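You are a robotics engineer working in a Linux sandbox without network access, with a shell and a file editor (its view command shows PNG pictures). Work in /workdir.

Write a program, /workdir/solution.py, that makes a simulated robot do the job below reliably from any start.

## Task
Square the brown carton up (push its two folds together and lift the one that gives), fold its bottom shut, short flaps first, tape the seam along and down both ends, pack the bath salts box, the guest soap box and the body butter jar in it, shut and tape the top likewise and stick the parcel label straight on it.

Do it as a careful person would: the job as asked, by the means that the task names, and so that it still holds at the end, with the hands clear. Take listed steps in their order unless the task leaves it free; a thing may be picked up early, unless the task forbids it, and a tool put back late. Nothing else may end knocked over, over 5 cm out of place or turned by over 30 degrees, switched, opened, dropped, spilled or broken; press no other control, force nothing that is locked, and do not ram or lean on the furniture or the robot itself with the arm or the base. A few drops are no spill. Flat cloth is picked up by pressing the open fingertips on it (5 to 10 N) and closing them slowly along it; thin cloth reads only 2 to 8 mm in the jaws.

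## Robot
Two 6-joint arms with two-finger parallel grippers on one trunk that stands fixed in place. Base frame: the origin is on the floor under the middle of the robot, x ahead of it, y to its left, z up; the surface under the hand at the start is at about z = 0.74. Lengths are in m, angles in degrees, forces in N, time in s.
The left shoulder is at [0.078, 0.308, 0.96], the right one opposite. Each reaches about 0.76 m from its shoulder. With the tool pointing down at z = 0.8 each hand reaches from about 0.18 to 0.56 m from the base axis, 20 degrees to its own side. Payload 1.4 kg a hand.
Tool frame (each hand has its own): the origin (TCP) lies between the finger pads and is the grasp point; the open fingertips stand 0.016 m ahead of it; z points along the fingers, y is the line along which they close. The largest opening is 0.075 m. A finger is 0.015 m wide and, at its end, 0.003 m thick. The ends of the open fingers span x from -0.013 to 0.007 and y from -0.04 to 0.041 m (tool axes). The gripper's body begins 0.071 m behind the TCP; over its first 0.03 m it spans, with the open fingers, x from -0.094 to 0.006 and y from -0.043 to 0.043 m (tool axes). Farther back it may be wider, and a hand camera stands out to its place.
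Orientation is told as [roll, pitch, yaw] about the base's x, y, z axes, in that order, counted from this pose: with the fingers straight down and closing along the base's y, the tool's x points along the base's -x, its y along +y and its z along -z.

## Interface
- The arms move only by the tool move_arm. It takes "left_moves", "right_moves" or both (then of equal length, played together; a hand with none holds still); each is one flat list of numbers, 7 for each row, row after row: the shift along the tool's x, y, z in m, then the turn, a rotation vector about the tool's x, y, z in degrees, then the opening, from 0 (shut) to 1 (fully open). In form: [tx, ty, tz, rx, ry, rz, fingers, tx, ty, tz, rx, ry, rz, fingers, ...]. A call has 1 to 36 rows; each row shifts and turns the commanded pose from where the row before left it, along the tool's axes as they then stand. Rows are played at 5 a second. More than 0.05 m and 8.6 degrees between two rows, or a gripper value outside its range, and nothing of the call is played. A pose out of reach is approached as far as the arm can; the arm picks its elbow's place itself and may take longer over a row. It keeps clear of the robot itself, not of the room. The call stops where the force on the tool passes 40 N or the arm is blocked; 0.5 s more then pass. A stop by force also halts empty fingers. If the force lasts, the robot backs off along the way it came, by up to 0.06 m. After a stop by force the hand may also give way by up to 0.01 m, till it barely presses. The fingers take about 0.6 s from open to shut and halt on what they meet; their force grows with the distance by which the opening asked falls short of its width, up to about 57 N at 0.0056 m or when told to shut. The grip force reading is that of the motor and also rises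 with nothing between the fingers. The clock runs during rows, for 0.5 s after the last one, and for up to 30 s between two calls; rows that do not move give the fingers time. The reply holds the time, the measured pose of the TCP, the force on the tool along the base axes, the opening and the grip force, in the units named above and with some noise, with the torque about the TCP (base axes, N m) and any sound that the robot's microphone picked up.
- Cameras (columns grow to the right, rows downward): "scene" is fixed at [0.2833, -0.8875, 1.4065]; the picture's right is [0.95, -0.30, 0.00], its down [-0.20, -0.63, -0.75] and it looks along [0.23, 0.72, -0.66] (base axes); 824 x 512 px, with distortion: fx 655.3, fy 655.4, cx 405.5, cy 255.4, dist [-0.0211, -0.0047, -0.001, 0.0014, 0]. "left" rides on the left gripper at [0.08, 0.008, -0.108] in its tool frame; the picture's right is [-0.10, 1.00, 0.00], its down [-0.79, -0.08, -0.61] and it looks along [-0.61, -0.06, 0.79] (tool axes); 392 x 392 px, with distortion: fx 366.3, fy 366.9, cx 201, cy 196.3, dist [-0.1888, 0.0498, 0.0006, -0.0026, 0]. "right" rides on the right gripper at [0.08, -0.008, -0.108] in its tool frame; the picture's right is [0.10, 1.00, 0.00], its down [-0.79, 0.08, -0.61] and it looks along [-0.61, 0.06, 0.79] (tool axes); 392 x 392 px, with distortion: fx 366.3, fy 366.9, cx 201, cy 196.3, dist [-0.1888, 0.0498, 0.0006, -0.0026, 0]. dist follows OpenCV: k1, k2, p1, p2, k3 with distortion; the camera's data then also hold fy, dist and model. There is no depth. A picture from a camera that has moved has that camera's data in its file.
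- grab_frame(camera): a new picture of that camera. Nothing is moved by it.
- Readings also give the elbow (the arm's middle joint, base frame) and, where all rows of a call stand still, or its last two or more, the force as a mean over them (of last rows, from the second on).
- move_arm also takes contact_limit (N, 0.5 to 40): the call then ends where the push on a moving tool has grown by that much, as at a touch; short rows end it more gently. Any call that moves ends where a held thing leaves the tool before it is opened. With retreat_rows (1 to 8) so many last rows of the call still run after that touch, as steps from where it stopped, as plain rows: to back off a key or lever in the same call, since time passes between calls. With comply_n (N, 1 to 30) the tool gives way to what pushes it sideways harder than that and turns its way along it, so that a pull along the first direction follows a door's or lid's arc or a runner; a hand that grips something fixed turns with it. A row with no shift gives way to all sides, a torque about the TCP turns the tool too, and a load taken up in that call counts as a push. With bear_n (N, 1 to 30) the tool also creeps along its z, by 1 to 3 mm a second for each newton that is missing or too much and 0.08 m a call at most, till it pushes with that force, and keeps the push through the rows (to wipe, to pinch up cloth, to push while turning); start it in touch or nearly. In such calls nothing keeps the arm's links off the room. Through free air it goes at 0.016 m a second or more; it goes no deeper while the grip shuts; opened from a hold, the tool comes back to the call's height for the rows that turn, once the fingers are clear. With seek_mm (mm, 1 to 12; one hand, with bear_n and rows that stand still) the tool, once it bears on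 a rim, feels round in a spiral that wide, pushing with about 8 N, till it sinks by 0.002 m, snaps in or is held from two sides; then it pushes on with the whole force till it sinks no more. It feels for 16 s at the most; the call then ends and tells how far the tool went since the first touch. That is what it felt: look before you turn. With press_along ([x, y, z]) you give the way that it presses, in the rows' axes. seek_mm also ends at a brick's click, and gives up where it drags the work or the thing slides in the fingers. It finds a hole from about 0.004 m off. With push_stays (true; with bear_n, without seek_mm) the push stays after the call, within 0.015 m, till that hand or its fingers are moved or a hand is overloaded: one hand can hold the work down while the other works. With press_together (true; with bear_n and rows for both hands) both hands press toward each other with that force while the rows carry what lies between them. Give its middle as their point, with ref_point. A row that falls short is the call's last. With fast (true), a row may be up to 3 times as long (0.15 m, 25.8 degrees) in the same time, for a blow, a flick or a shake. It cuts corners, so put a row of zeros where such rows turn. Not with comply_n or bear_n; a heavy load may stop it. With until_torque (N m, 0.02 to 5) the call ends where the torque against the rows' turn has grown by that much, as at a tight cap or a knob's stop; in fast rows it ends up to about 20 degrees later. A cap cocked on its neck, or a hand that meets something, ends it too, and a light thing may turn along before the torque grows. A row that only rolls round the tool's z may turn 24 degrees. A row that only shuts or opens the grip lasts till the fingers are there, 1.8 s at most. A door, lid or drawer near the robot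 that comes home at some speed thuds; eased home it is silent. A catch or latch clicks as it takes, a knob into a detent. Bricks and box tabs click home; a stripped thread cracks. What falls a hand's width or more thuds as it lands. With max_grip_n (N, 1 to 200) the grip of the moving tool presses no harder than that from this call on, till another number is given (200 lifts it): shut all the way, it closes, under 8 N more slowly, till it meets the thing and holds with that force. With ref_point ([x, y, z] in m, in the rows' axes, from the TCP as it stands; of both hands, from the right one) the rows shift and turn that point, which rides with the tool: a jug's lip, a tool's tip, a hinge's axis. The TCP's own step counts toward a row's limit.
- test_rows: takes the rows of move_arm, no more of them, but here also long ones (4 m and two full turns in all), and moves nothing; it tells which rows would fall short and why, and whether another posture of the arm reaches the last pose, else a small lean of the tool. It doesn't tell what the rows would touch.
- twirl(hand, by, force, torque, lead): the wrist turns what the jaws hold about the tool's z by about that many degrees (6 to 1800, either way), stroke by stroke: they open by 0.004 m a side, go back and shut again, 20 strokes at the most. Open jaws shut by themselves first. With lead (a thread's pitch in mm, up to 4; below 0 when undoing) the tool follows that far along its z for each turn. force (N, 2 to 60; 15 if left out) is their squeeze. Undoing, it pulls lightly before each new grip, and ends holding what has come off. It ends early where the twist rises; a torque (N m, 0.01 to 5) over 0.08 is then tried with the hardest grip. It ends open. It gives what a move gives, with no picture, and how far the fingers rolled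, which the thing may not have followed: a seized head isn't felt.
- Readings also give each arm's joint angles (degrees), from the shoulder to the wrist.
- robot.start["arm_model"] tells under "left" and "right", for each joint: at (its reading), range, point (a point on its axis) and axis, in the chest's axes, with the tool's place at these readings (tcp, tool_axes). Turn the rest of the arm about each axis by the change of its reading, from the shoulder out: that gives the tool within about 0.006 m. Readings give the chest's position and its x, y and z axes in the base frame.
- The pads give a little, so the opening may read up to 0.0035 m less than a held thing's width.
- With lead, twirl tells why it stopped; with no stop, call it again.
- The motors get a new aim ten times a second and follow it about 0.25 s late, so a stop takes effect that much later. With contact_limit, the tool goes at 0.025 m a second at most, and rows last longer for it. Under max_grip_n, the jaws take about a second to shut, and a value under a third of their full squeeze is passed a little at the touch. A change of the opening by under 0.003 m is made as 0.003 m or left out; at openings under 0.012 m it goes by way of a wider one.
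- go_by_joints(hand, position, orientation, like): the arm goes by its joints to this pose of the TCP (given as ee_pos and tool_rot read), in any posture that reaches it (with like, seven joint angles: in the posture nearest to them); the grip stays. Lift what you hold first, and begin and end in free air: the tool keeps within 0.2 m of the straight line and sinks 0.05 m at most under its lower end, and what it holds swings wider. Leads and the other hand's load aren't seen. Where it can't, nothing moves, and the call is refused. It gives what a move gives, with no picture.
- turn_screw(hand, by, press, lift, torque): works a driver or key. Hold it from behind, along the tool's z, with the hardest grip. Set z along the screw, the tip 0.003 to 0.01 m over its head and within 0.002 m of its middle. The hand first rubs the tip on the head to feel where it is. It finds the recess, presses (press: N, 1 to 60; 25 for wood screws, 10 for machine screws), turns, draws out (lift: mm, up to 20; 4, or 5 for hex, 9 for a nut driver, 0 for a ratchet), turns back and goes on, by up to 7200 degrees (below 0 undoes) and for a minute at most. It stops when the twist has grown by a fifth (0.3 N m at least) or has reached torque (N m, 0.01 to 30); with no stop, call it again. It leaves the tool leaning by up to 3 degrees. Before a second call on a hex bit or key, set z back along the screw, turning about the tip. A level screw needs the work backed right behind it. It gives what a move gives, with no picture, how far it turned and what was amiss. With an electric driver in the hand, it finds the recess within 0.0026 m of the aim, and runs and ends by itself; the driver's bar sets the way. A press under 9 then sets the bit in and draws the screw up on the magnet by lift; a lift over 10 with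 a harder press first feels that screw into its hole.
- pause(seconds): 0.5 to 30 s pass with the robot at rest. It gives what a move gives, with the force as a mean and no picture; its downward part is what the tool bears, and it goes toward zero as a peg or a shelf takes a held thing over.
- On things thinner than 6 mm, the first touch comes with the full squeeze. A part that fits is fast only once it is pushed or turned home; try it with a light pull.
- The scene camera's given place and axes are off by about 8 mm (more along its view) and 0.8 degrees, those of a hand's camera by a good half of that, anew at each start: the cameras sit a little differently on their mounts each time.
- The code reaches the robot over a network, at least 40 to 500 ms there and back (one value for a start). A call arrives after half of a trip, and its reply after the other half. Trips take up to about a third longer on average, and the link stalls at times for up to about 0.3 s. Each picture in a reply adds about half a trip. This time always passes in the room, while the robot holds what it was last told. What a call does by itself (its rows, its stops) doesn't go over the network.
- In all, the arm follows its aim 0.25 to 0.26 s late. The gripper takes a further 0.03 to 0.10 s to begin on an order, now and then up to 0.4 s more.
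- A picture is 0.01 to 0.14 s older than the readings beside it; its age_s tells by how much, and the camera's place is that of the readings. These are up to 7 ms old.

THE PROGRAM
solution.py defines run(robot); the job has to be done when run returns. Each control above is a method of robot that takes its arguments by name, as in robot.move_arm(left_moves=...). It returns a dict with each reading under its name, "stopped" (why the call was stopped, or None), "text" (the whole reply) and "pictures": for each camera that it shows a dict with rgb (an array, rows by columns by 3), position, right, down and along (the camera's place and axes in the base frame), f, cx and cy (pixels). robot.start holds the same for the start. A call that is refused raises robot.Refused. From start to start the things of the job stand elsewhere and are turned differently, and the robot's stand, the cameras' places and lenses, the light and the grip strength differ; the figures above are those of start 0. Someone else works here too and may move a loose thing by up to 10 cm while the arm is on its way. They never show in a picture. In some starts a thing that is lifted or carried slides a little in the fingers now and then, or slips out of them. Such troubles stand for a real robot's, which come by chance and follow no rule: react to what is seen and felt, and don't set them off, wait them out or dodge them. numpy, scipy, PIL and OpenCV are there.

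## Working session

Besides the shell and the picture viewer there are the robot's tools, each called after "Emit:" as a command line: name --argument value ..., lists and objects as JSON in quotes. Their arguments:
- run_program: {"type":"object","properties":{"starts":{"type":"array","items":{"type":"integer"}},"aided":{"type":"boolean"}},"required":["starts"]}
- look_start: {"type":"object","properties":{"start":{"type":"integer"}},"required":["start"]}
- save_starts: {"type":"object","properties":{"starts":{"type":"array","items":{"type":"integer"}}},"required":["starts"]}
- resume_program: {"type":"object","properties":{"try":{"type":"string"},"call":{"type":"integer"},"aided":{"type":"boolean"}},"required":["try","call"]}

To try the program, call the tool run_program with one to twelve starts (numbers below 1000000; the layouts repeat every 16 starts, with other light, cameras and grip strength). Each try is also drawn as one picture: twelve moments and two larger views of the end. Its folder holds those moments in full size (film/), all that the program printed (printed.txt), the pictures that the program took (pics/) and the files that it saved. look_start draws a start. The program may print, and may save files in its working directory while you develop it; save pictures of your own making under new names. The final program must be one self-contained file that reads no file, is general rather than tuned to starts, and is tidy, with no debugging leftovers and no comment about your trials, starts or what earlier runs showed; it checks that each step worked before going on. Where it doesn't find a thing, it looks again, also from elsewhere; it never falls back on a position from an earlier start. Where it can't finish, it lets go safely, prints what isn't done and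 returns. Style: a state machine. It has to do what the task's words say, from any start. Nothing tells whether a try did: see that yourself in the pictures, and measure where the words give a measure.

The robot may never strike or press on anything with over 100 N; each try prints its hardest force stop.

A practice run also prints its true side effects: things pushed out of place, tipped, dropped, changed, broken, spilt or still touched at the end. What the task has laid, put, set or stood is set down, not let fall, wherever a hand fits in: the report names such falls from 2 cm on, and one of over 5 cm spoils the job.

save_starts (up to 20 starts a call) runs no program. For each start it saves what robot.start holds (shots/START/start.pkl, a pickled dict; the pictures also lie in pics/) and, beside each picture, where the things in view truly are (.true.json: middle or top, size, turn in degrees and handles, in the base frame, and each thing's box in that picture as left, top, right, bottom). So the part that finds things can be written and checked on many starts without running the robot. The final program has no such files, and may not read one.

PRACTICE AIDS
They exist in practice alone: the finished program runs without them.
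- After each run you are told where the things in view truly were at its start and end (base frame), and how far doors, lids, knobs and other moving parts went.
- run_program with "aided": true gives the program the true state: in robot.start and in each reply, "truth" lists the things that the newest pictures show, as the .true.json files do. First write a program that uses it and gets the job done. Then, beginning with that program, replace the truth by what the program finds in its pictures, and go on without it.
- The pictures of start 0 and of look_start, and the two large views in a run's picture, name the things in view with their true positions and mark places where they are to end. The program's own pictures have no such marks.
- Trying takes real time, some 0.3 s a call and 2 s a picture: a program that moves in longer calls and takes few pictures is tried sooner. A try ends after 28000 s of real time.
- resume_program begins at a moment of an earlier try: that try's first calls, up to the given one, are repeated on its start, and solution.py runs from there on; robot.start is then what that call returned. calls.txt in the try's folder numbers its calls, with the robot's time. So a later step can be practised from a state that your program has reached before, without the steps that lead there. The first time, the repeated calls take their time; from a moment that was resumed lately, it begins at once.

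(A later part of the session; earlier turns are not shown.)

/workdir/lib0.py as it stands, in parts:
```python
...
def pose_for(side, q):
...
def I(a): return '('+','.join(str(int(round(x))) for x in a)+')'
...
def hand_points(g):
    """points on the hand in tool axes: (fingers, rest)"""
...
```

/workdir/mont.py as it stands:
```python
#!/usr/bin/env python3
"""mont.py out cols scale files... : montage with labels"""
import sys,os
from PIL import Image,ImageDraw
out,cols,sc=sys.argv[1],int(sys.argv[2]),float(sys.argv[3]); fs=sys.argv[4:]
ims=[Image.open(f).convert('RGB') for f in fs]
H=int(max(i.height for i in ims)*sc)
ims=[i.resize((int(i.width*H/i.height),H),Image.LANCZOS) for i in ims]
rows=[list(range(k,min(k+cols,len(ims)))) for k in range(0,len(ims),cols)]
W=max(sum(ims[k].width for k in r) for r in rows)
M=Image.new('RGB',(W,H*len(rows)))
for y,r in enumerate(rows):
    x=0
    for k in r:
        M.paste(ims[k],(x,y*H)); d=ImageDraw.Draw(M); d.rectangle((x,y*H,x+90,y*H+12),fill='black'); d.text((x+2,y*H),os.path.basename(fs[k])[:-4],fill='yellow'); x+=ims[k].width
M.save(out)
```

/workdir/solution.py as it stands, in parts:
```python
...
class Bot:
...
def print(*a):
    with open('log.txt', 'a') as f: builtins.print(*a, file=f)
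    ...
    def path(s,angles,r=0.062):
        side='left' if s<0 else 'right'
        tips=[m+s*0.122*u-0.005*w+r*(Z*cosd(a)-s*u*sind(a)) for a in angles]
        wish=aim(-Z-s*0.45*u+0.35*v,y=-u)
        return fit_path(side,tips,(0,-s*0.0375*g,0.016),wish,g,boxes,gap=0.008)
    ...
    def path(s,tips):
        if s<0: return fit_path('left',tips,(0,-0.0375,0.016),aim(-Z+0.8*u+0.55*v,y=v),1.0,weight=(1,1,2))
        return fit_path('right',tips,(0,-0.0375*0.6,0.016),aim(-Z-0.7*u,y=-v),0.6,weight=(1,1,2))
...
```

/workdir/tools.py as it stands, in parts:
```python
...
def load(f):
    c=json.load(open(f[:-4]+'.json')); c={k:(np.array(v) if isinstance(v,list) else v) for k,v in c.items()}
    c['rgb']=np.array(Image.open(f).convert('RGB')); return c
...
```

```bash
cd /workdir; cat src/base0.py src/k0.py src/m0.py src/c0.py; cat b.sh
```

```text
import math
import time

import cv2
import numpy as np
from scipy.optimize import least_squares
from scipy.spatial.transform import Rotation

DOWN = np.diag([-1.0, 1.0, -1.0])
def rot(v): return Rotation.from_rotvec(np.radians(v)).as_matrix()
def rotvec(R): return np.degrees(Rotation.from_matrix(R).as_rotvec())
def rpy(r, p, y): return Rotation.from_euler('xyz', [r, p, y], degrees=True).as_matrix() @ DOWN
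def to_rpy(R): return Rotation.from_matrix(R @ DOWN).as_euler('xyz', degrees=True)
UPPER, FORE, FORE_BEND, WRIST, SHOULDER_OUT, SHOULDER_Z = 0.264, 0.2522, 13.76, 0.074, 0.02, 0.96
TCP_FROM_WRIST = np.array([0.044, 0.0, 0.1663])
LIMITS = np.array([[-148, 173], [-88, 118], [2, 175], [-88, 88], [2, 178], [-118, 118]], float)
def unit(v):
    v = np.asarray(v, float); return v / np.linalg.norm(v)
def joints_for(side, p, R):
    """six joint angles or None"""
    s = 1 if side == 'left' else -1
    w = np.asarray(p) - R @ TCP_FROM_WRIST - [0.06, 0.3 * s, SHOULDER_Z]
    az = math.atan2(w[1], w[0])
    out = np.array([math.cos(az), math.sin(az), 0]); lat = np.array([-out[1], out[0], 0])
    z = R[:, 2]
    pitch = math.atan2(z @ out, z[2]) % (2 * math.pi)
    swing = math.degrees(math.asin(np.clip(z @ lat, -1, 1)))
    r = w @ out - SHOULDER_OUT - WRIST * math.sin(pitch); h = w[2] - WRIST * math.cos(pitch)
    c = (r * r + h * h - UPPER ** 2 - FORE ** 2) / (2 * UPPER * FORE)
    beyond = max(c - 0.98, 0)
    c = min(max(c, -1), 0.98)
    bend = math.acos(c)
    sh = math.atan2(r, h) - math.atan2(FORE * math.sin(bend), UPPER + FORE * c)
    q2 = math.degrees(sh); q3 = math.degrees(bend) + FORE_BEND - 200 * beyond
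    y0 = unit(lat - z * (z @ lat)); x0 = np.cross(y0, z)
    roll = math.degrees(math.atan2(R[:, 0] @ y0, R[:, 0] @ x0))
    return np.array([-s * math.degrees(az), q2, q3, math.degrees(pitch - bend) - q2 - FORE_BEND, 90 + s * swing, -s * roll])
def slack(side, p, R):
    q = joints_for(side, p, R)
    m = np.minimum(q - LIMITS[:, 0], LIMITS[:, 1] - q); m[2] = min(q[2] - FORE_BEND - 12, 175 - q[2])
    return m
def margin(side, p, R): return float(slack(side, p, R).min())
def pose_for(side, q):
    s = 1 if side == 'left' else -1
    q1, q2, q3, q4, q5, q6 = np.radians(q)
    az, pitch, swing, roll, fore = -s * q1, q2 + q3 + q4, s * (q5 - math.pi / 2), -s * q6, q2 + q3 - math.radians(FORE_BEND)
    out = np.array([math.cos(az), math.sin(az), 0]); lat = np.array([-out[1], out[0], 0]); up = np.array([0, 0, 1.0])
    link = lambda a: out * math.sin(a) + up * math.cos(a)
    w = np.array([0.06, 0.3 * s, SHOULDER_Z]) + SHOULDER_OUT * out + UPPER * link(q2) + FORE * link(fore) + WRIST * link(pitch)
    z = math.cos(swing) * link(pitch) + math.sin(swing) * lat
    y0 = unit(lat - z * (z @ lat)); x = math.cos(roll) * np.cross(y0, z) + math.sin(roll) * y0
    R = np.column_stack([x, np.cross(z, x), z])
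    return w + R @ TCP_FROM_WRIST, R
np.set_printoptions(precision=4, suppress=True, linewidth=200)
def I(a): return '('+','.join(str(int(round(x))) for x in a)+')'
class Arm:
    def __init__(s, side, r):
        s.side = side; s.p, s.R = np.zeros(3), np.eye(3); s.read(r); s.cp, s.cR, s.g = s.p.copy(), s.R.copy(), 1.0
    def read(s, r):
        h = s.side
        if h + '_ee_pos' not in r: return
        s.p = np.array(r[h + '_ee_pos']); s.R = rpy(*r[h + '_tool_rot']); s.f = np.array(r[h + '_wrist_force'])
        s.tq = np.array(r[h + '_torque']); s.width = r[h + '_gripper_width']; s.gf = r[h + '_grip_force']; s.q = r[h + '_joint angles']
    def __repr__(s):
        return f'{s.side[0].upper()} p{I(s.p*1000)} e{I((s.p-s.cp)*1000)} eR{I(rotvec(s.R@s.cR.T))} f{I(s.f)} w{s.width*1000:.0f}'
class Bot:
    def __init__(s, robot):
        s.robot = robot; r = robot.start; s.last = r; s.n = 0
        s.L, s.R = Arm('left', r), Arm('right', r); s.truth = {}
        s.take(r)
    def take(s, r):
        s.L.read(r); s.R.read(r); s.last = r
        for t in r.get('truth', []): s.truth[t['name']] = t
        return r
    def grab(s, cam):
        s.save(); s.n += 1
        return s.take(s.robot.grab_frame(camera=cam))['pictures'][cam]
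    warn = True
    def go(s, L=None, R=None, step=0.035, ang=7, quiet=False, **kw):
        """L, R: lists of (p, R, g) way points; None keeps"""
        jobs = [(a, list(w) if isinstance(w, list) else [w]) for a, w in ((s.L, L), (s.R, R)) if w is not None]
        poses = {a.side: [(a.cp, a.cR, a.g)] for a, _ in jobs}
        for k in range(len(jobs[0][1])):
            n = 1; ends = {}
            for a, w in jobs:
                p0, R0, g0 = poses[a.side][-1]; e = tuple(w[k]) + (None,) * (3 - len(w[k]))
                e = (p0 if e[0] is None else np.array(e[0], float), R0 if e[1] is None else e[1], g0 if e[2] is None else e[2]); ends[a.side] = e
                n = max(n, math.ceil(np.linalg.norm(e[0] - p0) / step), math.ceil(np.linalg.norm(rotvec(R0.T @ e[1])) / ang))
            for a, w in jobs:
                p0, R0, g0 = poses[a.side][-1]; p1, R1, g1 = ends[a.side]; rv = rotvec(R0.T @ R1)
                poses[a.side] += [(p0 + (p1 - p0) * i / n, R0 @ rot(rv * i / n), g1) for i in range(1, n + 1)]
        N = len(poses[jobs[0][0].side]) - 1
        for a, _ in jobs:
            m = min(margin(a.side, p, R_) for p, R_, g in poses[a.side][1:])
            if m < 1: print('  !! margin', a.side, round(m))
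            hits = {}; B = boxes_from_truth({k: t for k, t in s.truth.items() if k != 'blue tape gun' or t['centre'][2] < 0.78})
            for p, R_, g in poses[a.side][1:]:
                for k, d in near(p, R_, g, B, 0.006).items(): hits[k] = min(hits.get(k, 1), round(d * 1000))
            if hits: print('  !! near', a.side, hits)
        for i0 in range(0, N, 36):
            args = {}
            for a, _ in jobs:
                P = poses[a.side]; rows = []
                for i in range(i0, min(N, i0 + 36)):
                    rows += [*(P[i][1].T @ (P[i + 1][0] - P[i][0])), *rotvec(P[i][1].T @ P[i + 1][1]), P[i + 1][2]]
                args[a.side + '_moves'] = [float(x) for x in rows]
            s.save(); s.n += 1
            r = s.take(s.robot.move_arm(**args, **kw))
            short = 'out of reach' in r['text']
            for a, _ in jobs:
                a.cp, a.cR, a.g = poses[a.side][min(N, i0 + 36)]
            for a, _ in jobs:
                import json
                Q = [joints_for(a.side, p, R_).round(2).tolist() for p, R_, g in poses[a.side][i0:min(N, i0 + 36) + 1]]
                open('lag.txt', 'a').write(json.dumps([s.n, a.side, Q, joints_for(a.side, a.p, a.R).round(2).tolist(), list(a.q), a.f.tolist()]) + '\n')
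            if not quiet or r['stopped'] or short:
                extra = [l for l in r['text'].split('\n') if not l.startswith(('time', 'left_', 'right_', 'chest', 'left joints', 'right joints', 'stops so far'))]
                print(f'#{s.n} t{r["time"]}', *[a for a, _ in jobs], ' | '.join(extra)[:260])
            if r['stopped'] or short:
                for a, _ in jobs: a.cp, a.cR = a.p.copy(), a.R.copy()
                return False
        return True
    def save(s, name=None):
        import pickle
        st = dict(truth=s.truth, n=s.n, cmd={a.side: (a.cp, a.cR, a.g) for a in (s.L, s.R)})
        pickle.dump(st, open(f'mark_{name or s.n}.pkl', 'wb'))
    def mark(s, name):
        s.save(name); print('MARK', name, s.n)
    def restore(s, hexed):
        import pickle
        st = pickle.loads(bytes.fromhex(hexed)); s.truth = {**st['truth'], **s.truth}; s.n = st['n']
        for a in (s.L, s.R): a.cp, a.cR, a.g = st['cmd'][a.side]
        return st
    def wait(s, t):
        s.save(); s.n += 1; s.take(s.robot.pause(seconds=t))
    def look(s):
        s.grab('scene'); s.carton()
    def carton(s):
        T = s.truth
        out = []
        for n, t in T.items():
            if n.startswith('brown carton ') and 'now' in t: out.append(f"{''.join(w[0] for w in n.split()[2:])}={t['now']:.0f}")
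        c = T.get('brown carton', {})
        print('   carton', I(np.array(c.get('centre',[0]))*1000), c.get('yaw'), c.get('tilt'), ' '.join(o for o in sorted(out) if not o.endswith(('=0','=-0'))))
def aim(z, y=None, x=None):
    """tool axes from finger direction and a closing direction (or the tool's x)"""
    z = unit(z)
    if y is None: y = np.cross(z, x)
    y = unit(np.asarray(y, float) - z * (z @ y)); return np.column_stack([np.cross(y, z), y, z])
import builtins
def print(*a):
    with open('log.txt', 'a') as f: builtins.print(*a, file=f)
Z = np.array([0, 0, 1.0])
def tcp(tip, R, off=(0, 0, 0.016)): return np.asarray(tip, float) - R @ np.asarray(off, float)
def hv(deg): return np.array([math.cos(math.radians(deg)), math.sin(math.radians(deg)), 0])
def sind(a): return math.sin(math.radians(a))
def cosd(a): return math.cos(math.radians(a))
def by_joints(arm, p, R, g=None, start=None):
    p0, R0 = start or (arm.cp, arm.cR)
    q0, q1 = joints_for(arm.side, p0, R0), joints_for(arm.side, p, R)
    n = max(2, math.ceil(np.abs(q1 - q0).max() / 6))
    return [(*pose_for(arm.side, q0 + (q1 - q0) * i / n), g) for i in range(1, n + 1)]
def cam_mount(side):
    s = 1 if side == 'left' else -1
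    al = unit([-0.61, -0.06 * s, 0.79]); ri = unit([-0.10 * s, 1, 0]); ri = unit(ri - al * (al @ ri))
    return np.array([0.08, 0.008 * s, -0.108]), np.column_stack([ri, np.cross(al, ri), al])
def view_pose(side, eye, target, prefer=None):
    """tool pose with its camera at eye looking at target; the roll with the best joint margin"""
    c, C = cam_mount(side); best = None
    al = unit(np.asarray(target, float) - eye)
    a0 = unit(np.cross(al, [0.01, 0.02, 1])); A = np.column_stack([a0, np.cross(al, a0), al])
    for r in range(0, 360, 10):
        R = A @ rot([0, 0, r]) @ C.T; p = np.asarray(eye) - R @ c
        m = min(margin(side, p, R), 20) - (0 if prefer is None else 0.1 * np.linalg.norm(rotvec(prefer.T @ R)))
        if best is None or m > best[0]: best = (m, p, R)
    return best[1], best[2]
def trim(b, arm, p, R, rounds=2, quiet=True):
    """bring the reading to (p, R); returns the offset of the command"""
    for _ in range(rounds):
        b.go(**{arm.side[0].upper(): [(arm.cp + (p - arm.p), R @ arm.R.T @ arm.cR), (None,)]}, quiet=quiet)
    return arm.cp - p, arm.cR @ R.T
def reachable(side, tips, R, off=(0, 0, 0.016), need=3):
    """R, raised about the arm's own lateral axis till all tips can be reached"""
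    s = 1 if side == 'left' else -1
    lat = np.cross(Z, unit((np.mean(tips, 0) - [0.06, 0.3 * s, 0]) * [1, 1, 0]))
    for a in range(0, 60, 2):
        for Q in (rot(-a * lat) @ R, rot(a * lat) @ R):
            if min(margin(side, tcp(t, Q, off), Q) for t in tips) >= need: return Q
    print('  !! unreachable', side); return R
def hand_points(g):
    """points on the hand in tool axes: (fingers, rest)"""
    h = 0.0375 * g
    fin = [(x, s * (h + t), z) for s in (-1, 1) for z, t, x0 in ((0.016, 0.003, -0.008), (-0.005, 0.010, -0.027), (-0.03, 0.019, -0.05), (-0.055, 0.028, -0.07)) for x in (0.006, x0)]
    fin += [(-0.094, s * (h + 0.012), -0.056) for s in (-1, 1)]
    rest = [(x, y, z) for x in (0.006, -0.044, -0.094) for y in (-0.045, 0, 0.045) for z in (-0.06, -0.09)]
    rest += [(-0.044 + 0.032 * math.cos(a), 0.032 * math.sin(a), z) for a in np.arange(6) * math.pi / 3 for z in (-0.12, -0.16, -0.2)]
    cam = [(0.093 + dx, dy, -0.124 + dz) for dx, dz in ((0.017, 0), (-0.017, 0), (0, 0.017), (0, -0.017)) for dy in (-0.018, 0.018)] + [(x, 0, -0.12) for x in (0.01, 0.03, 0.055)]
    return np.array(fin), np.array(rest), np.array(cam)
def box_dist(P, box):
    c, A, half = box
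    d = np.abs((P - c) @ A) - half
    return np.linalg.norm(np.maximum(d, 0), axis=-1) + np.minimum(d.max(-1), 0)
def boxes_from_truth(T):
    out = {'BODY': (np.array([0, 0, 0.8]), np.eye(3), np.array([0.18, 0.44, 0.095]))}
    for n, t in T.items():
        if 'size' in t and 'centre' in t and not n.startswith('brown') and t['centre'][2] > 0.73:
            c, A, h = np.array(t['centre']), rot([0, 0, t['yaw']]), np.array(t['size']) / 2
            if n == 'blue tape gun':
                out['roll'] = (c + A @ [0.024, 0.007, 0], A, np.array([0.05, 0.05, 0.029])); out['handle'] = (c + A @ [-0.094, -0.017, 0], A, np.array([0.06, 0.014, 0.018]))
                out['roller'] = (c + A @ [0.13, -0.04, 0], A, np.array([0.023, 0.023, 0.029]))
            elif n == 'carton leaflet':
                B = A @ rot([-20, 0, 0]); out['leaflet'] = (c + A @ [0, -0.048, 0], B, np.array([0.21, 0.003, 0.141]))
            else: out[n.split()[-1] + n[0]] = (c, A, h)
    return out
def near(p, R, g, boxes, limit=0.012):
    out = {}
    for part, P in zip(('fin', 'body', 'cam'), hand_points(g)):
        P = p + P @ R.T
        for n, bx in boxes.items():
            d = box_dist(P, bx).min()
            if d < limit: out[part + '-' + n] = d
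        if part != 'fin' and P[:, 2].min() < 0.74 + limit: out[part + '-table'] = P[:, 2].min() - 0.74
    return out
BODY = (np.array([0, 0, 0.8]), np.eye(3), np.array([0.18, 0.44, 0.095]))
def hull(g):
    fin, rest, cam = hand_points(g)
    return np.vstack([fin[fin[:, 2] < -0.02], rest, cam])
def fit_pose(side, tip, off, wish, g=0, boxes=(), weight=(1, 1, 1), gap=0.012, need=4, start=None):
    """the pose nearest to the wished turn that puts the hand's point off at tip, within reach and clear of the boxes"""
    pts = hull(g) - off; boxes = [BODY, *boxes]
    def cost(x):
        R = wish @ rot(x); P = tip + pts @ R.T
        near_ = np.concatenate([np.maximum(gap - box_dist(P, b), 0) for b in boxes] + [np.maximum(0.74 + gap - P[:, 2], 0)])
        return np.concatenate([x * weight * 0.1, np.maximum(need - slack(side, tip - R @ off, R), 0) * 2, near_ * 500])
    x = least_squares(cost, np.zeros(3) if start is None else rotvec(wish.T @ start), diff_step=None, x_scale=10, max_nfev=40, ftol=1e-3).x
    R = wish @ rot(x); P = tip + pts @ R.T
    d = min(box_dist(P, b).min() for b in boxes)
    if d < 0.003: print('  !! tight', side, round(d * 1000))
    return tip - R @ off, R, g
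def fit_path(side, tips, off, wish, g=0, boxes=(), **kw):
    out = []
    for i, t in enumerate(tips):
        out.append(fit_pose(side, np.asarray(t), np.asarray(off), wish[i] if isinstance(wish, list) else wish, g, boxes, start=out[-1][1] if out else None, **kw))
    return out
def shifted(arm, *ds, g=None, off=(0, 0, 0.016)):
    """the fingertips moved by each of ds, the hand leaning as far as reach needs"""
    tip = arm.cp + arm.cR @ off
    return fit_path(arm.side, [tip + d for d in ds], off, arm.cR, arm.g if g is None else g)
def hand_boxes(p, R, g):
    h = 0.0375 * g
    parts = [((-0.044, 0, -0.075), (0.05, max(0.045, h + 0.028), 0.018)), ((-0.044, 0, -0.15), (0.033, 0.033, 0.06)), ((-0.022, 0, -0.036), (0.028, h + 0.02, 0.02)), ((0.06, 0, -0.122), (0.05, 0.016, 0.016))]
    return [(p + R @ c, R, np.array(half)) for c, half in parts]
#!/bin/bash
# b.sh [-m runs/NNN/mark_x.pkl] files
cd /workdir; H="MARK=None"
if [ "$1" = -m ]; then H="MARK='$(python3 -c "print(open('$2','rb').read().hex())")'"; shift; shift; fi
(cat src/base0.py src/k0.py src/m0.py src/c0.py; echo "$H"; cat "$@") > solution.py; python3 -m py_compile solution.py
cat src/base0.py src/k0.py src/m0.py src/c0.py | grep -v -e '^import builtins' -e '^def print' -e "open('log.txt'" > lib0.py
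```

```bash
cd /workdir; cat exp/fold.py exp/s7.py exp/sq.py exp/flip.py exp/gun.py
```

```text
def frame(b):
    """middle of the standing carton's upper rim, u (to the right), v (away), w (along the short walls)"""
    T=b.truth; c=T['brown carton']; u=hv(c['yaw']); s=1
    if u[1]>0: u=-u; s=-1
    v=np.cross(Z,u); a=T['brown carton left wall']['now']
    f=np.array(c['centre']); k=np.array(T['brown carton back wall']['centre'])
    sg=np.sign((k-f)@v); w=s*u*cosd(a)+sg*v*sind(a)
    m=f+0.085*w; top=f[2]+0.0505; m[2]=top
    return m,u,v,w*sg
def fold_short(b,overs=(110,110),g=0.6):
    m,u,v,w=frame(b); print('frame',I(m*1000),u,w)
    A=np.column_stack([u,v,Z]); boxes=[(m+s*0.1*w,A,np.array([0.12,0.017,0.087])) for s in (-1,1)]
    def path(s,angles,r=0.062):
        side='left' if s<0 else 'right'
        tips=[m+s*0.122*u-0.005*w+r*(Z*cosd(a)-s*u*sind(a)) for a in angles]
        wish=aim(-Z-s*0.45*u+0.35*v,y=-u)
        return fit_path(side,tips,(0,-s*0.0375*g,0.016),wish,g,boxes,gap=0.008)
    l,r=path(-1,[-20])[0],path(1,[-20])[0]
    b.go(L=by_joints(b.L,l[0]-0.06*u,l[1],g)+[l],quiet=True); print(I(l[1][:,2]*100),I(r[1][:,2]*100))
    b.go(R=[(b.R.cp+0.03*Z-0.02*v,None,g)],quiet=True)
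    b.go(R=by_joints(b.R,r[0]+0.03*Z-0.02*v+0.02*u,r[1],g)+[r],quiet=True); b.look()
    def do(A,**k):
        L,R=path(-1,A),path(1,A); b.go(L=L,R=R,step=0.01,**k); b.look(); return L,R
    for A in ((0,15,30),(45,60),(75,90),(100,overs[0])): L,R=do(A)
    print(I(L[-1][1][:,2]*100),I(R[-1][1][:,2]*100))
    do((90,70,50,30),quiet=True)
    for o in overs[1:]:
        do((50,70,90,o)); do((90,70,50),quiet=True)
    b.mark('short')
def fold_long(b):
    m,u,v,w=frame(b); m=m+0.003*Z; print('frame',I(m*1000),u,w)
    def at(s,a,r=0.065): return m+s*0.089*v+s*0.055*u+r*(Z*cosd(a)-s*v*sind(a))
    def path(s,tips):
        if s<0: return fit_path('left',tips,(0,-0.0375,0.016),aim(-Z+0.8*u+0.55*v,y=v),1.0,weight=(1,1,2))
        return fit_path('right',tips,(0,-0.0375*0.6,0.016),aim(-Z-0.7*u,y=-v),0.6,weight=(1,1,2))
    l=path(-1,[m-0.12*v-0.1*u+0.12*Z,at(-1,-20)+0.05*Z,at(-1,-20)])
    r=path(1,[m+0.11*u+0.03*v+0.105*Z,m+0.075*u+0.115*v+0.105*Z,at(1,-22)])
    print(I(l[-1][1][:,2]*100),I(r[-1][1][:,2]*100),I(l[-1][1][:,1]*100),I(r[-1][1][:,1]*100))
    b.go(L=(b.L.cp+0.05*Z-0.06*u-0.03*v,),R=(b.R.cp+0.05*Z+0.06*u-0.02*v,),quiet=True); b.look()
    b.go(L=by_joints(b.L,*l[0])+l[1:],quiet=True); b.look()
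    b.go(R=by_joints(b.R,*r[0])+r[1:],quiet=True); b.look()
    b.mark('ready')
    def do(A,**k):
        L,R=[path(s,[at(s,a) for a in A]) for s in (-1,1)]; b.go(L=L,R=R,step=0.01,**k); b.look(); return L,R
    for A in ((0,15),(30,),(45,60),(75,90)): L,R=do(A)
    b.mark('long')
    do((70,50,30),quiet=True)
def both_long(b,g=0.65):
    m,u,v,w=frame(b); print('frame',I(m*1000),u,w)
    off=np.array([0,-0.0375*g,0.016]); H=m+0.003*Z-0.087*v-0.04*u
    def left(tips): return fit_path('left',tips,off,aim(-Z+1.1*u+0.25*v,y=v),g,weight=(1,1,2))
    def at(a,r=0.068,lead=0): return m+0.003*Z+(0.087-lead)*v+0.035*u+r*(Z*cosd(a)-v*sind(a))+0.002*(Z*sind(a)+v*cosd(a))
    def right(tips): return fit_path('right',tips,(0.006,0,0.016),aim(-Z-0.15*u,y=-u),0,need=2)
    l=left([H-0.025*v+0.125*Z,H-0.02*v+0.058*Z]); r=right([at(8,.068)+0.04*Z,at(8)])
    print(I(r[-1][1][:,2]*100))
    b.go(R=by_joints(b.R,*r[0])+r[1:],quiet=True)
    b.go(L=by_joints(b.L,*l[0])+l[1:],quiet=True); b.look()
    b.go(L=left([H+d*v+0.06*Z for d in (0,0.016,0.02)]),R=right([at(23),at(35,.07,.012),at(48,.07,.02)]),step=0.01); b.look()
    b.go(L=left([H+d*v+0.06*Z for d in (0.014,0.006)]),R=right([at(62,.07,.018),at(78,.068,.01)]),step=0.01); b.look()
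    b.go(R=right([at(100,.068,.005)]),step=0.01); b.look()
    b.mark('far')
    r0=b.R.cp.copy(); m=frame(b)[0]; H=m+0.003*Z-0.087*v-0.04*u
    def show():
        b.look(); m1=frame(b)[0]; t=b.L.p+b.L.R@off-H; print('    tip v,z',I([1000*(t@v-(m1-m)@v),1000*t[2]]))
    for dv,z,back in ((0.035,.062,.012),(0.055,.06,.016),(0.07,.056,.016),(0.08,.048,.014),(0.08,.036,.01),(0.075,.02,.004),(0.066,-.006,0)):
        b.go(L=left([H+dv*v+z*Z]),R=(r0-back*v,),step=0.008); show()
    b.go(R=shifted(b.R,0.04*Z+0.02*u,0.1*Z+0.1*u)); b.look()
    b.mark('long')
def run(robot):
    b=Bot(robot); b.restore(MARK); b.look()
    both_long(b)
def square(b):
    c=b.truth['brown carton']; u=hv(c['yaw']); v=np.cross(Z,u); O=np.array(c['centre'])-0.12*u-0.02*v; O[2]=0.74
    RL=aim(-Z+0.55*u+0.45*v,-u)
    RR=aim(-Z-0.15*u+0.35*v,x=-u)
    F=O+0.41*u; H=O+0.24*u-0.015*u
    pl=O-0.010*u
    off=(0.006,0,0.016)
    b.go(L=(tcp(pl+0.12*Z,RL),RL,0),R=(tcp(F+0.015*u+0.12*Z,RR,off),RR,0),quiet=True)
    b.go(L=(tcp(pl+0.02*Z,RL),),R=(tcp(F+0.015*u+0.02*Z,RR,off),),quiet=True)
    b.go(L=(tcp(pl-0.012*Z,RL),),R=(tcp(F+0.015*u+0.001*Z,RR,off),),step=0.006,quiet=True)
    b.go(R=(tcp(F-0.03*u+0.001*Z,RR,off),),step=0.006,quiet=True)
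    b.go(L=(tcp(pl-0.012*Z+0.018*u,RL),),R=(tcp(F-0.10*u+0.035*Z-0.012*v,RR,off),),step=0.006)
    b.go(L=(tcp(pl-0.005*Z,RL),),R=(tcp(F-0.06*u+0.05*Z,RR,off),),step=0.01)
    b.look()
    ways=[]
    for a in (30,45,60,72):
        R=aim(-Z-(0.15-a/200)*u+(0.35+a/300)*v,x=-u)
        ways.append((tcp(H-0.015*u+0.17*(cosd(a)*u+sind(a)*Z)-(0.005+a*0.0002)*Z,R,off),R))
    b.go(R=ways,step=0.01); b.look()
    R=aim(-Z+0.25*u+0.6*v,x=-u)
    def arc(a,dz=0.024,du=0.012): return (tcp(H-du*u+0.17*(cosd(a)*u+sind(a)*Z)-dz*Z,R,off),R)
    RL=aim(-Z+0.75*u+0.45*v,-u)
    b.go(L=(tcp(O-0.003*u,RL),RL),R=arc(82),step=0.01)
    b.go(R=arc(94),step=0.01); b.look()
    b.go(L=[(b.L.cp-0.03*u+0.04*Z,),(b.L.cp-0.2*u+0.2*Z-0.05*v,)],quiet=True)
    b.go(R=[arc(110),arc(125)],step=0.01); b.look()
    p0=b.R.cp.copy()
    def at(a,du):
        p=p0+du*u; p[2]=p0[2]+0.17*(sind(a)-sind(125)); return (p,)
    b.go(R=[at(140,0.02),at(150,0.04),at(158,0.05)],step=0.008); b.look()
    b.go(R=[at(a,0.05+0.17*(cosd(a)-cosd(158))) for a in (145,130,115,100)],step=0.015,quiet=True)
    b.go(R=(b.R.cp+0.04*Z+0.02*u,),quiet=True); b.look()
    b.mark('square')
def max_pitch(P,u,v,want):
    p=want
    while p>0 and margin('right',P,aim(v*cosd(p)-Z*sind(p),x=u))<3: p-=1
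    return p
def turn_pinch(b,flap='back bottom',xc=0.46,yc=-0.27):
    T=b.truth; t=T[f'brown carton {flap} flap']; v=unit((np.array(t['pivot'])-t['centre'])*[1,1,0]); u=np.cross(v,Z)
    H=np.array(t['pivot']); p0=14
    d=v*cosd(p0)-Z*sind(p0); R=aim(d,x=u); P=H-0.062*v+0.004*Z
    while margin('right',P-0.05*v,R)<2: p0+=1; d=v*cosd(p0)-Z*sind(p0); R=aim(d,x=u)
    print('p0',p0)
    b.go(R=[(b.R.cp+0.03*Z-0.05*v,None,0.8)],quiet=True)
    b.go(R=by_joints(b.R,P-0.06*v+0.08*Z,R)+[(P-0.05*v,R)]); b.grab('right')
    b.go(R=(P,),step=0.015); b.grab('right')
    b.go(R=[(None,None,0)]*2); print(b.R.gf); b.look()
    b.mark('pinched')
    F0=H+0.186*v; F0[2]=0.74; v1=np.array([1.,0,0]); u1=np.array([0,-1.,0]); F1=np.array([xc-0.085,yc,0.74])
    for tilt in (15,30,45,58,68,78,90):
        k=min(1,tilt/58); vv=unit(v+(v1-v)*k); uu=np.cross(vv,Z); F=F0+(F1-F0)*k
        ax=vv*cosd(tilt)-Z*sind(tilt); n=vv*sind(tilt)+Z*cosd(tilt)
        lead=max(0,min(25,100-tilt)); 
        for _ in range(3):
            P=F-0.186*ax+0.17*n-0.062*(vv*cosd(tilt+lead)-Z*sind(tilt+lead))
            lead=max_pitch(P,uu,vv,tilt+max(0,min(25,100-tilt)))-tilt
        b.go(R=(P,aim(vv*cosd(tilt+lead)-Z*sind(tilt+lead),x=uu)),step=0.02); b.look(); print('    ',tilt,lead,b.R.tq,I(np.array(b.truth['brown carton back wall']['centre'])*1000))
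    b.mark('stood')
    b.go(R=[(None,None,0.5)]*2); b.go(R=(b.R.cp+0.05*Z-0.03*v1,rot(15*u1)@b.R.cR)); b.look()
    b.mark('free')
def gun_pick(b, along=0.035):
    b.go(R=((0.42,-0.5,0.95),rpy(0,0,0),1),quiet=True); b.grab('right')
    t=b.truth['blue tape gun']; A=rot([0,0,t['yaw']]); P=np.array(t['centre'])+A@[-0.094+along,-0.017,0]; P[2]=0.766
    print(t)
    yaw=t['yaw']-180
    while margin('right',P,rpy(0,0,yaw))<2: yaw+=1
    print('yaw',yaw)
    R=rpy(0,0,yaw)
    b.go(R=by_joints(b.R,P+0.1*Z,R,0.8),quiet=True)
    b.go(R=(P,),step=0.02); b.go(R=[(None,)]*2); b.grab('right')
    b.go(R=[(None,None,0)]*3); b.grab('right'); print(b.truth['blue tape gun'])
    b.go(R=(P+0.15*Z,),step=0.02); b.grab('right'); print(b.truth['blue tape gun'])
    b.mark('gun')
ROLLER=np.array([0.203,0.038,-0.003])
def gun_pose(c,lean,u=np.array([0,1.,0]),pitch=0):
    v=np.cross(u,Z); X=-u*sind(lean)-Z*cosd(lean)
    R=rot(pitch*u)@aim(v,x=X); return np.asarray(c)-R@ROLLER,R
def roller(b): return b.R.p+b.R.R@ROLLER
```

View /workdir/start0/pics/000_scene.png

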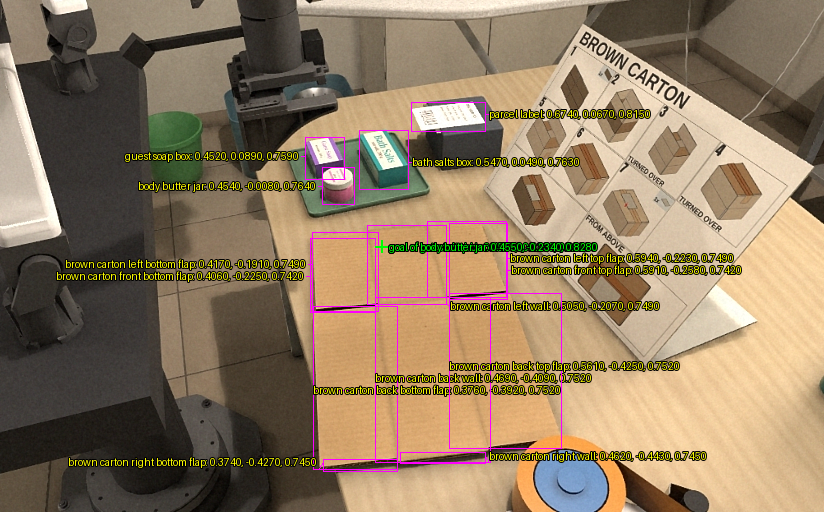

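```bash
cd /workdir; cat last.sh crop.py; ./last.sh; ls runs/051_start5 | grep -v mark_; cat runs/051_start5/printed.txt | cut -c1-400 | head -40
```

```text
#!/bin/bash
# last.sh cam cols scale [sed-range]
cd /workdir; d=$(ls -d runs/* | tail -1); cat $d/log.txt | sed -e "s/\['stops so far[^]]*\]//" -e 's/  */ /g' | cut -c1-${W:-220}; tail -5 $d/printed.txt | cut -c1-200
[ -n "$1" ] && ./mont.py v/a.png $2 $3 $(ls $d/pics/*$1.png | sed -n "${4:-2,\$p}")
#!/usr/bin/env python3
"""crop.py cam x,y,z half cols size [slice] : crops round a base-frame point from the last run's pictures"""
import sys; from tools import *
cam=sys.argv[1]; P=np.array(eval(sys.argv[2])); half=float(sys.argv[3]); cols=int(sys.argv[4]); S=int(sys.argv[5])
d=os.environ.get('RUN') or sorted(glob.glob('/workdir/runs/*'))[-1]; fs=sorted(glob.glob(f'{d}/pics/*{cam}.png'),key=lambda f:int(os.path.basename(f).split('_')[0]))
fs=eval('fs['+(sys.argv[6] if len(sys.argv)>6 else '1:')+']'); ims=[]
for f in fs:
    c=load(f); x,y=proj(c,P); r=half*c['f']/((P-c['position'])@c['along'])
    im=Image.fromarray(c['rgb']).crop((int(x-r),int(y-r*.75),int(x+r),int(y+r*.75))).resize((S,int(S*.75)),Image.BICUBIC)
    if cam!='scene': im=im.rotate(180)
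    D=ImageDraw.Draw(im); D.rectangle((0,0,26,11),fill='black'); D.text((2,0),os.path.basename(f).split('_')[0],fill='yellow'); ims.append(np.array(im))
while len(ims)%cols: ims.append(ims[0]*0)
save(np.vstack([np.hstack(ims[i:i+cols]) for i in range(0,len(ims),cols)]),os.environ.get('OUT','v/a.png'))
 carton (356,-269,876) -84.0 90 bbf=24 bw=90 fbf=-1 ftf=1 lbf=84 ltf=1 lw=90 rbf=84 rw=90
frame (441,-261,926) [ 0.1045 -0.9945 0. ] [0.9951 0.0993 0. ]
(29,15,-94)
#89 t113.9 L p(372,-188,1062) e(22,28,62) eR(0,0,-1) f(6,-9,5) w49 left hand out of reach, approached as far as the arm can: row 6 (row 6: the arm would meet the other arm; short by 0.008 m and 0.0 degrees) | stopped in 
 carton (356,-269,876) -84.0 90 bbf=24 bw=90 fbf=-1 ftf=1 lbf=84 ltf=1 lw=90 rbf=84 rw=90
calls.txt
film
film.png
lag.txt
log.txt
pics
printed.txt
solution.py
```

```bash
cd /workdir; cat > /tmp/a.py <<'E'
import json,sys; sys.path.insert(0,'/workdir')
from lib0 import *
L=[json.loads(l) for l in open('runs/051_start5/lag.txt')]
for l in L: print(l[0],l[1],len(l[2]),l[2][0],l[2][-1],l[3])
L9=[json.loads(l) for l in open('runs/049_start5/lag.txt')]
for l in L9[:3]: print(l[0],l[1],len(l[2]),l[2][0],l[2][-1],l[3])
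qr=[l for l in L9 if l[1]=='right'][0][3]
pr,Rr=pose_for('right',qr); print('R',pr,Rr)
ql=[l for l in L9 if l[1]=='left'][0][2]
for i,q in enumerate(ql):
    p,R=pose_for('left',q); P=p+np.vstack(hand_points(.65))@R.T
    Q=pr+np.vstack(hand_points(0))@Rr.T
    D=np.linalg.norm(P[:,None]-Q[None],axis=2); a,b=np.unravel_index(D.argmin(),D.shape)
    print(i,I(p*1000),round(D.min()*1000),np.vstack(hand_points(.65))[a],np.vstack(hand_points(0))[b])
E
python3 /tmp/a.py; cat runs/051_start5/solution.py | tail -12; cat runs/051_start5/calls.txt | tail -8 | cut -c1-200
```

```text
89 left 9 [43.99, 35.9, 48.7, 53.7, 69.85, -28.91] [59.37, 40.37, 56.04, 35.75, 81.18, -16.48] [55.34, 43.4, 35.97, 53.6, 77.63, -20.14]
    b.go(R=right([at(100,.068,.005)]),step=0.01); b.look()
    b.mark('far')
    r0=b.R.cp.copy(); m=frame(b)[0]; H=m+0.003*Z-0.087*v-0.04*u
    def show():
        b.look(); m1=frame(b)[0]; t=b.L.p+b.L.R@off-H; print('    tip v,z',I([1000*(t@v-(m1-m)@v),1000*t[2]]))
    for dv,z,back in ((0.035,.062,.012),(0.055,.06,.016),(0.07,.056,.016),(0.08,.048,.014),(0.08,.036,.01),(0.075,.02,.004),(0.066,-.006,0)):
        b.go(L=left([H+dv*v+z*Z]),R=(r0-back*v,),step=0.008); show()
    b.go(R=shifted(b.R,0.04*Z+0.02*u,0.1*Z+0.1*u)); b.look()
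    b.mark('long')
def run(robot):
    b=Bot(robot); b.restore(MARK); b.look()
    both_long(b)
83 106.2 s move_arm
84 107.6 s move_arm
85 107.7 s grab_frame
86 107.8 s grab_frame
87 112.1 s move_arm
88 112.2 s grab_frame
89 113.9 s move_arm
90 114.0 s grab_frameTraceback (most recent call last):
  File "/tmp/a.py", line 5, in <module>
    L9=[json.loads(l) for l in open('runs/049_start5/lag.txt')]
                               ~~~~^^^^^^^^^^^^^^^^^^^^^^^^^^^
FileNotFoundError: [Errno 2] No such file or directory: 'runs/049_start5/lag.txt'
```

View /workdir/runs/051_start5/film.png

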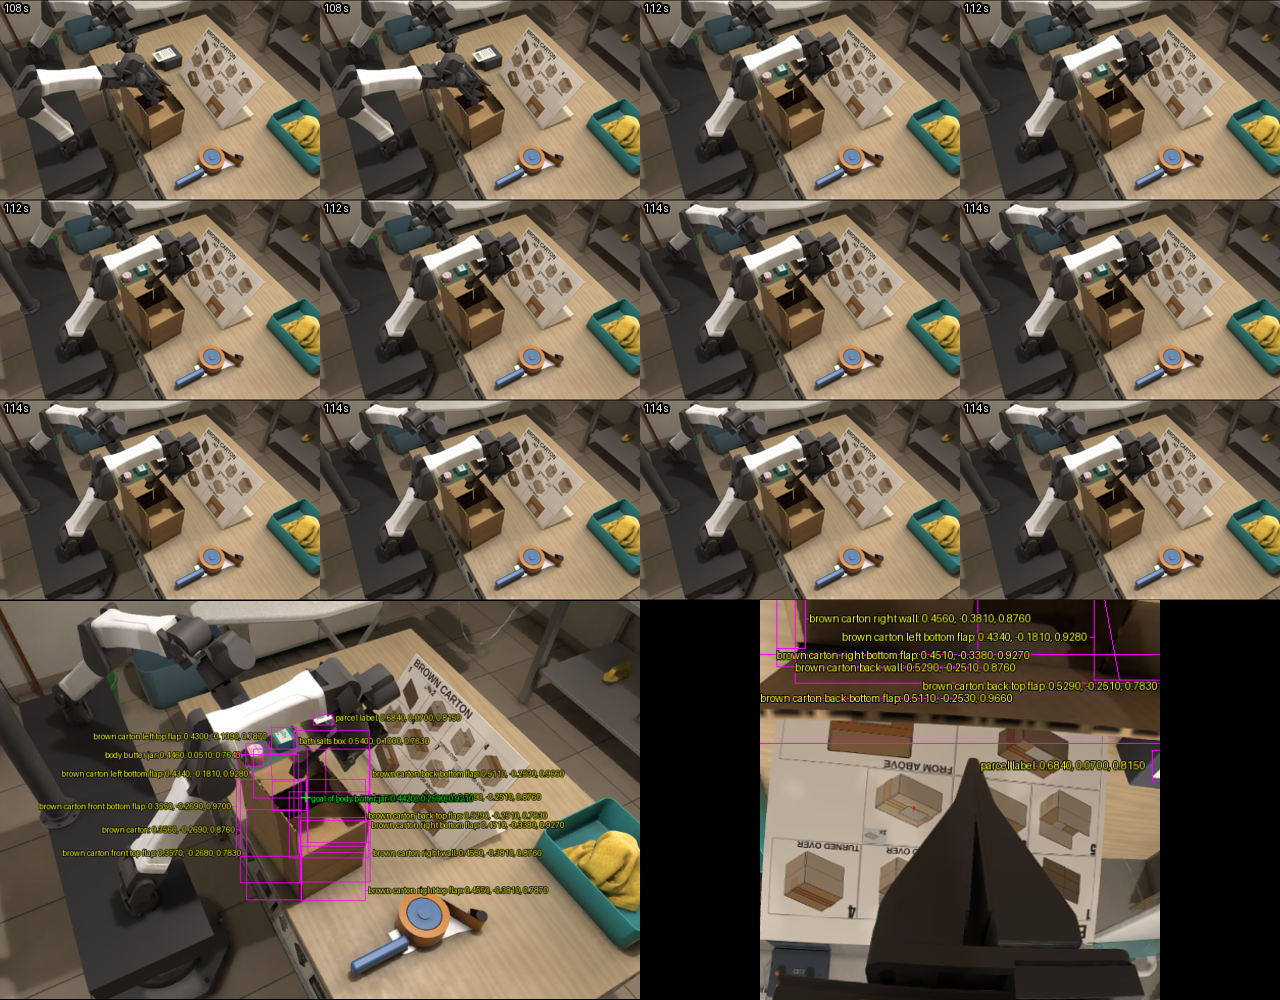

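```bash
cd /workdir; cat > /tmp/a.py <<'E'
import json,sys,pickle; sys.path.insert(0,'/workdir')
from lib0 import *
L=[json.loads(l) for l in open('runs/051_start5/lag.txt')]
st=pickle.load(open('runs/051_start5/mark_88.pkl','rb')) if 0 else None
import glob; print(glob.glob('runs/051_start5/*')[:12], glob.glob('runs/049_start5/*')[:20])
E
python3 /tmp/a.py; cat runs/049_start5/log.txt runs/050_start5/log.txt | cut -c1-250; grep -n "MARK=" runs/051_start5/solution.py | cut -c1-50
```

```text
['runs/051_start5/log.txt', 'runs/051_start5/film', 'runs/051_start5/calls.txt', 'runs/051_start5/solution.py', 'runs/051_start5/mark_88.pkl', 'runs/051_start5/mark_89.pkl', 'runs/051_start5/printed.txt', 'runs/051_start5/pics', 'runs/051_start5/mark_87.pkl', 'runs/051_start5/lag.txt', 'runs/051_start5/film.png'] ['runs/049_start5/mark_far.pkl', 'runs/049_start5/log.txt', 'runs/049_start5/film', 'runs/049_start5/mark_95.pkl', 'runs/049_start5/calls.txt', 'runs/049_start5/solution.py', 'runs/049_start5/mark_93.pkl', 'runs/049_start5/mark_92.pkl', 'runs/049_start5/mark_107.pkl', 'runs/049_start5/mark_105.pkl', 'runs/049_start5/mark_88.pkl', 'runs/049_start5/mark_99.pkl', 'runs/049_start5/mark_101.pkl', 'runs/049_start5/mark_106.pkl', 'runs/049_start5/mark_102.pkl', 'runs/049_start5/mark_110.pkl', 'runs/049_start5/mark_96.pkl', 'runs/049_start5/mark_89.pkl', 'runs/049_start5/mark_103.pkl', 'runs/049_start5/mark_90.pkl']
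   carton (356,-269,876) -84.0 90 bbf=24 bw=90 fbf=-1 ftf=1 lbf=84 ltf=1 lw=90 rbf=84 rw=90
frame (441,-261,926) [ 0.1045 -0.9945  0.    ] [0.9951 0.0993 0.    ]
(29,15,-94)
   carton (356,-269,876) -84.0 90 bbf=24 bw=90 fbf=-1 ftf=1 lbf=84 ltf=1 lw=90 rbf=84 rw=90
#90 t116.8 L p(391,-214,1023) e(1,-3,8) eR(-1,-1,0) f(-5,7,-3) w49 R p(470,-295,993) e(5,0,-1) eR(0,-1,0) f(-2,1,-2) w0  
   carton (313,-264,872) -88.0 89 bbf=24 bw=90 fbf=-1 ftf=1 lbf=84 ltf=1 lw=90 rbf=84 rw=90
#92 t118.3 L p(373,-213,1014) e(-3,-1,0) eR(0,0,-1) f(8,-10,3) w49 R p(465,-297,962) e(4,-1,1) eR(0,-1,0) f(-8,2,-3) w0  
   carton (296,-261,871) -95.0 88 bbf=24 bw=90 fbf=-1 ftf=1 lbf=84 ltf=1 lw=90 rbf=84 rw=90
#94 t119.5 R p(464,-297,942) e(-1,-2,7) eR(0,-1,0) f(7,-1,17) w0  
   carton (286,-260,872) -95.0 88 bbf=24 btf=-1 bw=90 fbf=-1 ftf=1 lbf=84 ltf=1 lw=90 rbf=84 rw=90
MARK far 95
#96 t121.4 L p(331,-217,1010) e(-3,0,-1) eR(0,0,-2) f(7,-9,2) w49 R p(459,-298,942) e(6,-1,6) eR(0,-2,-1) f(7,0,17) w0  
   carton (282,-260,872) -95.0 88 bbf=24 btf=-4 bw=90 fbf=-1 ftf=1 lbf=84 ltf=1 lw=90 rbf=84 rw=90
    tip v,z (35,71)
#98 t122.7 L p(355,-217,1018) e(1,-3,9) eR(-1,-1,0) f(-7,9,-4) w49 R p(457,-298,942) e(8,-1,6) eR(0,-3,-1) f(6,0,16) w0  
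   carton (281,-259,872) -95.0 89 bbf=24 btf=-5 bw=90 fbf=-1 ftf=1 lbf=84 ltf=1 lw=90 rbf=84 rw=90
    tip v,z (60,79)
#100 t123.9 L p(369,-215,1011) e(0,-2,8) eR(-1,-1,0) f(-6,10,-4) w49 R p(457,-298,942) e(8,-1,6) eR(0,-3,-1) f(6,0,16) w0  
   carton (281,-259,872) -95.0 89 bbf=24 btf=-5 bw=90 fbf=-1 ftf=1 lbf=84 ltf=1 lw=90 rbf=84 rw=90
    tip v,z (75,72)
#102 t125.0 L p(377,-211,999) e(-2,1,6) eR(0,0,0) f(-4,5,0) w49 R p(457,-298,942) e(6,-1,6) eR(0,-2,-1) f(-4,0,11) w0  
   carton (281,-259,872) -95.0 89 bbf=24 btf=-5 bw=90 fbf=-1 ftf=1 lbf=84 ltf=1 lw=90 rbf=84 rw=90
    tip v,z (83,60)
#104 t126.0 L p(377,-211,980) e(-3,1,1) eR(0,0,0) f(4,-6,2) w49 R p(458,-296,942) e(3,0,6) eR(0,-1,0) f(-4,1,10) w0  
   carton (281,-259,872) -95.0 89 bbf=24 btf=-5 bw=90 fbf=-1 ftf=1 lbf=84 ltf=1 lw=90 rbf=84 rw=90
    tip v,z (82,41)
#106 t127.3 L p(373,-212,961) e(-1,0,2) eR(0,0,-1) f(7,-9,1) w49 R p(459,-296,942) e(-2,0,6) eR(0,0,0) f(-6,0,9) w0  
   carton (281,-260,872) -95.0 89 bbf=24 btf=-5 bw=90 fbf=-1 ftf=1 lbf=89 lw=90 rbf=84 rw=90
    tip v,z (78,22)
#108 t128.8 L p(364,-217,937) e(-2,-3,5) eR(-1,0,-1) f(5,-8,1) w49 R p(459,-296,942) e(-6,0,6) eR(0,1,0) f(-7,0,10) w0  
   carton (281,-261,872) -95.0 89 bbf=24 btf=-5 bw=90 fbf=-1 ftf=1 lbf=106 lw=90 rbf=83 rw=90
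    tip v,z (69,-1)
#110 t130.5 R p(473,-396,1033) e(3,-2,-2) eR(0,0,-1) f(4,-1,0) w0  
   carton (283,-264,871) -94.0 88 bbf=24 btf=-2 bw=90 fbf=-1 ftf=1 lbf=106 ltf=-1 lw=90 rbf=83 rw=90
MARK long 111
   carton (356,-269,876) -84.0 90 bbf=24 bw=90 fbf=-1 ftf=1 lbf=84 ltf=1 lw=90 rbf=84 rw=90
frame (441,-261,926) [ 0.1045 -0.9945  0.    ] [0.9951 0.0993 0.    ]
(29,15,-94)
   carton (356,-269,876) -84.0 90 bbf=24 bw=90 fbf=-1 ftf=1 lbf=84 ltf=1 lw=90 rbf=84 rw=90
#90 t117.1 L p(391,-215,1013) e(1,-4,10) eR(-1,-1,0) f(-7,10,-5) w49 R p(470,-296,992) e(6,0,-2) eR(0,-1,0) f(11,0,4) w0  
   carton (313,-267,872) -86.0 89 bbf=24 bw=90 fbf=-1 ftf=1 lbf=84 ltf=1 lw=90 rbf=84 rw=90
#92 t118.6 L p(374,-215,1003) e(-1,-2,0) eR(0,0,-1) f(8,-10,3) w49 R p(465,-298,963) e(4,-2,1) eR(0,-1,0) f(-7,2,-2) w0  
   carton (296,-264,872) -93.0 88 bbf=24 bw=90 fbf=-1 ftf=1 lbf=84 lw=90 rbf=84 rw=90
#94 t119.9 R p(466,-297,942) e(1,-1,7) eR(0,-1,0) f(6,-1,17) w0  
   carton (287,-263,872) -94.0 88 bbf=24 btf=-1 bw=90 fbf=-1 ftf=1 lbf=84 lw=90 rbf=84 rw=90
MARK far 95
#96 t121.7 L p(335,-220,1002) e(-1,-1,1) eR(0,0,-1) f(7,-9,2) w49 R p(460,-297,942) e(7,0,6) eR(0,-2,0) f(7,0,17) w0  
   carton (282,-262,871) -94.0 88 bbf=24 btf=-5 bw=90 fbf=-2 ftf=1 lbf=84 ltf=1 lw=90 rbf=84 rw=90
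    tip v,z (39,63)
#98 t123.0 L p(357,-220,1009) e(2,-4,11) eR(-1,-1,0) f(-7,9,-4) w49 R p(458,-297,942) e(9,0,6) eR(0,-3,0) f(6,0,16) w0  
   carton (282,-261,871) -94.0 89 bbf=24 btf=-6 bw=90 fbf=-2 ftf=1 lbf=84 ltf=2 lw=90 rbf=84 rw=90
    tip v,z (61,71)
#100 t124.1 L p(372,-219,1004) e(1,-4,9) eR(-1,-1,0) f(-7,9,-4) w49 R p(458,-297,942) e(9,0,6) eR(0,-3,0) f(6,0,15) w0  
   carton (282,-261,871) -94.0 89 bbf=24 btf=-6 bw=90 fbf=-2 ftf=1 lbf=84 ltf=2 lw=90 rbf=84 rw=90
    tip v,z (76,65)
#102 t125.1 L p(380,-215,996) e(0,-2,9) eR(-1,-1,0) f(-2,3,0) w49 R p(459,-297,941) e(8,0,6) eR(0,-3,0) f(-3,0,12) w0  
   carton (282,-261,872) -94.0 89 bbf=24 btf=-6 bw=90 fbf=-2 ftf=1 lbf=84 ltf=2 lw=90 rbf=84 rw=90
    tip v,z (84,57)
#104 t126.2 L p(379,-214,977) e(-2,0,2) eR(0,0,0) f(2,-5,2) w49 R p(459,-296,942) e(4,0,6) eR(0,-2,0) f(-4,0,10) w0  
   carton (282,-261,872) -94.0 89 bbf=24 btf=-6 bw=90 fbf=-2 ftf=1 lbf=84 ltf=2 lw=90 rbf=84 rw=90
    tip v,z (83,38)
#106 t127.5 L p(376,-216,962) e(1,-2,3) eR(0,0,-1) f(7,-9,2) w49 R p(460,-296,942) e(-1,0,6) eR(0,-1,0) f(-6,0,10) w0  
   carton (282,-263,872) -94.0 89 bbf=24 btf=-6 bw=90 fbf=-2 ftf=1 lbf=89 ltf=1 lw=90 rbf=83 rw=90
    tip v,z (80,23)
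#108 t129.0 L p(367,-220,938) e(1,-5,6) eR(-1,-1,-1) f(6,-8,2) w49 R p(461,-296,942) e(-4,0,6) eR(0,0,0) f(-6,0,9) w0  
   carton (282,-263,872) -94.0 89 bbf=24 btf=-6 bw=90 fbf=-2 ftf=1 lbf=105 ltf=1 lw=90 rbf=83 rw=90
    tip v,z (71,0)
#110 t130.7 R p(473,-395,1032) e(2,-1,-3) eR(0,0,0) f(0,0,-3) w0  
   carton (284,-266,871) -93.0 88 bbf=24 btf=-2 bw=90 fbf=-1 ftf=1 lbf=105 ltf=-1 lw=90 rbf=83 rw=90
MARK long 111
253:MARK='8004958d120000000000007d94288c0574727574
```

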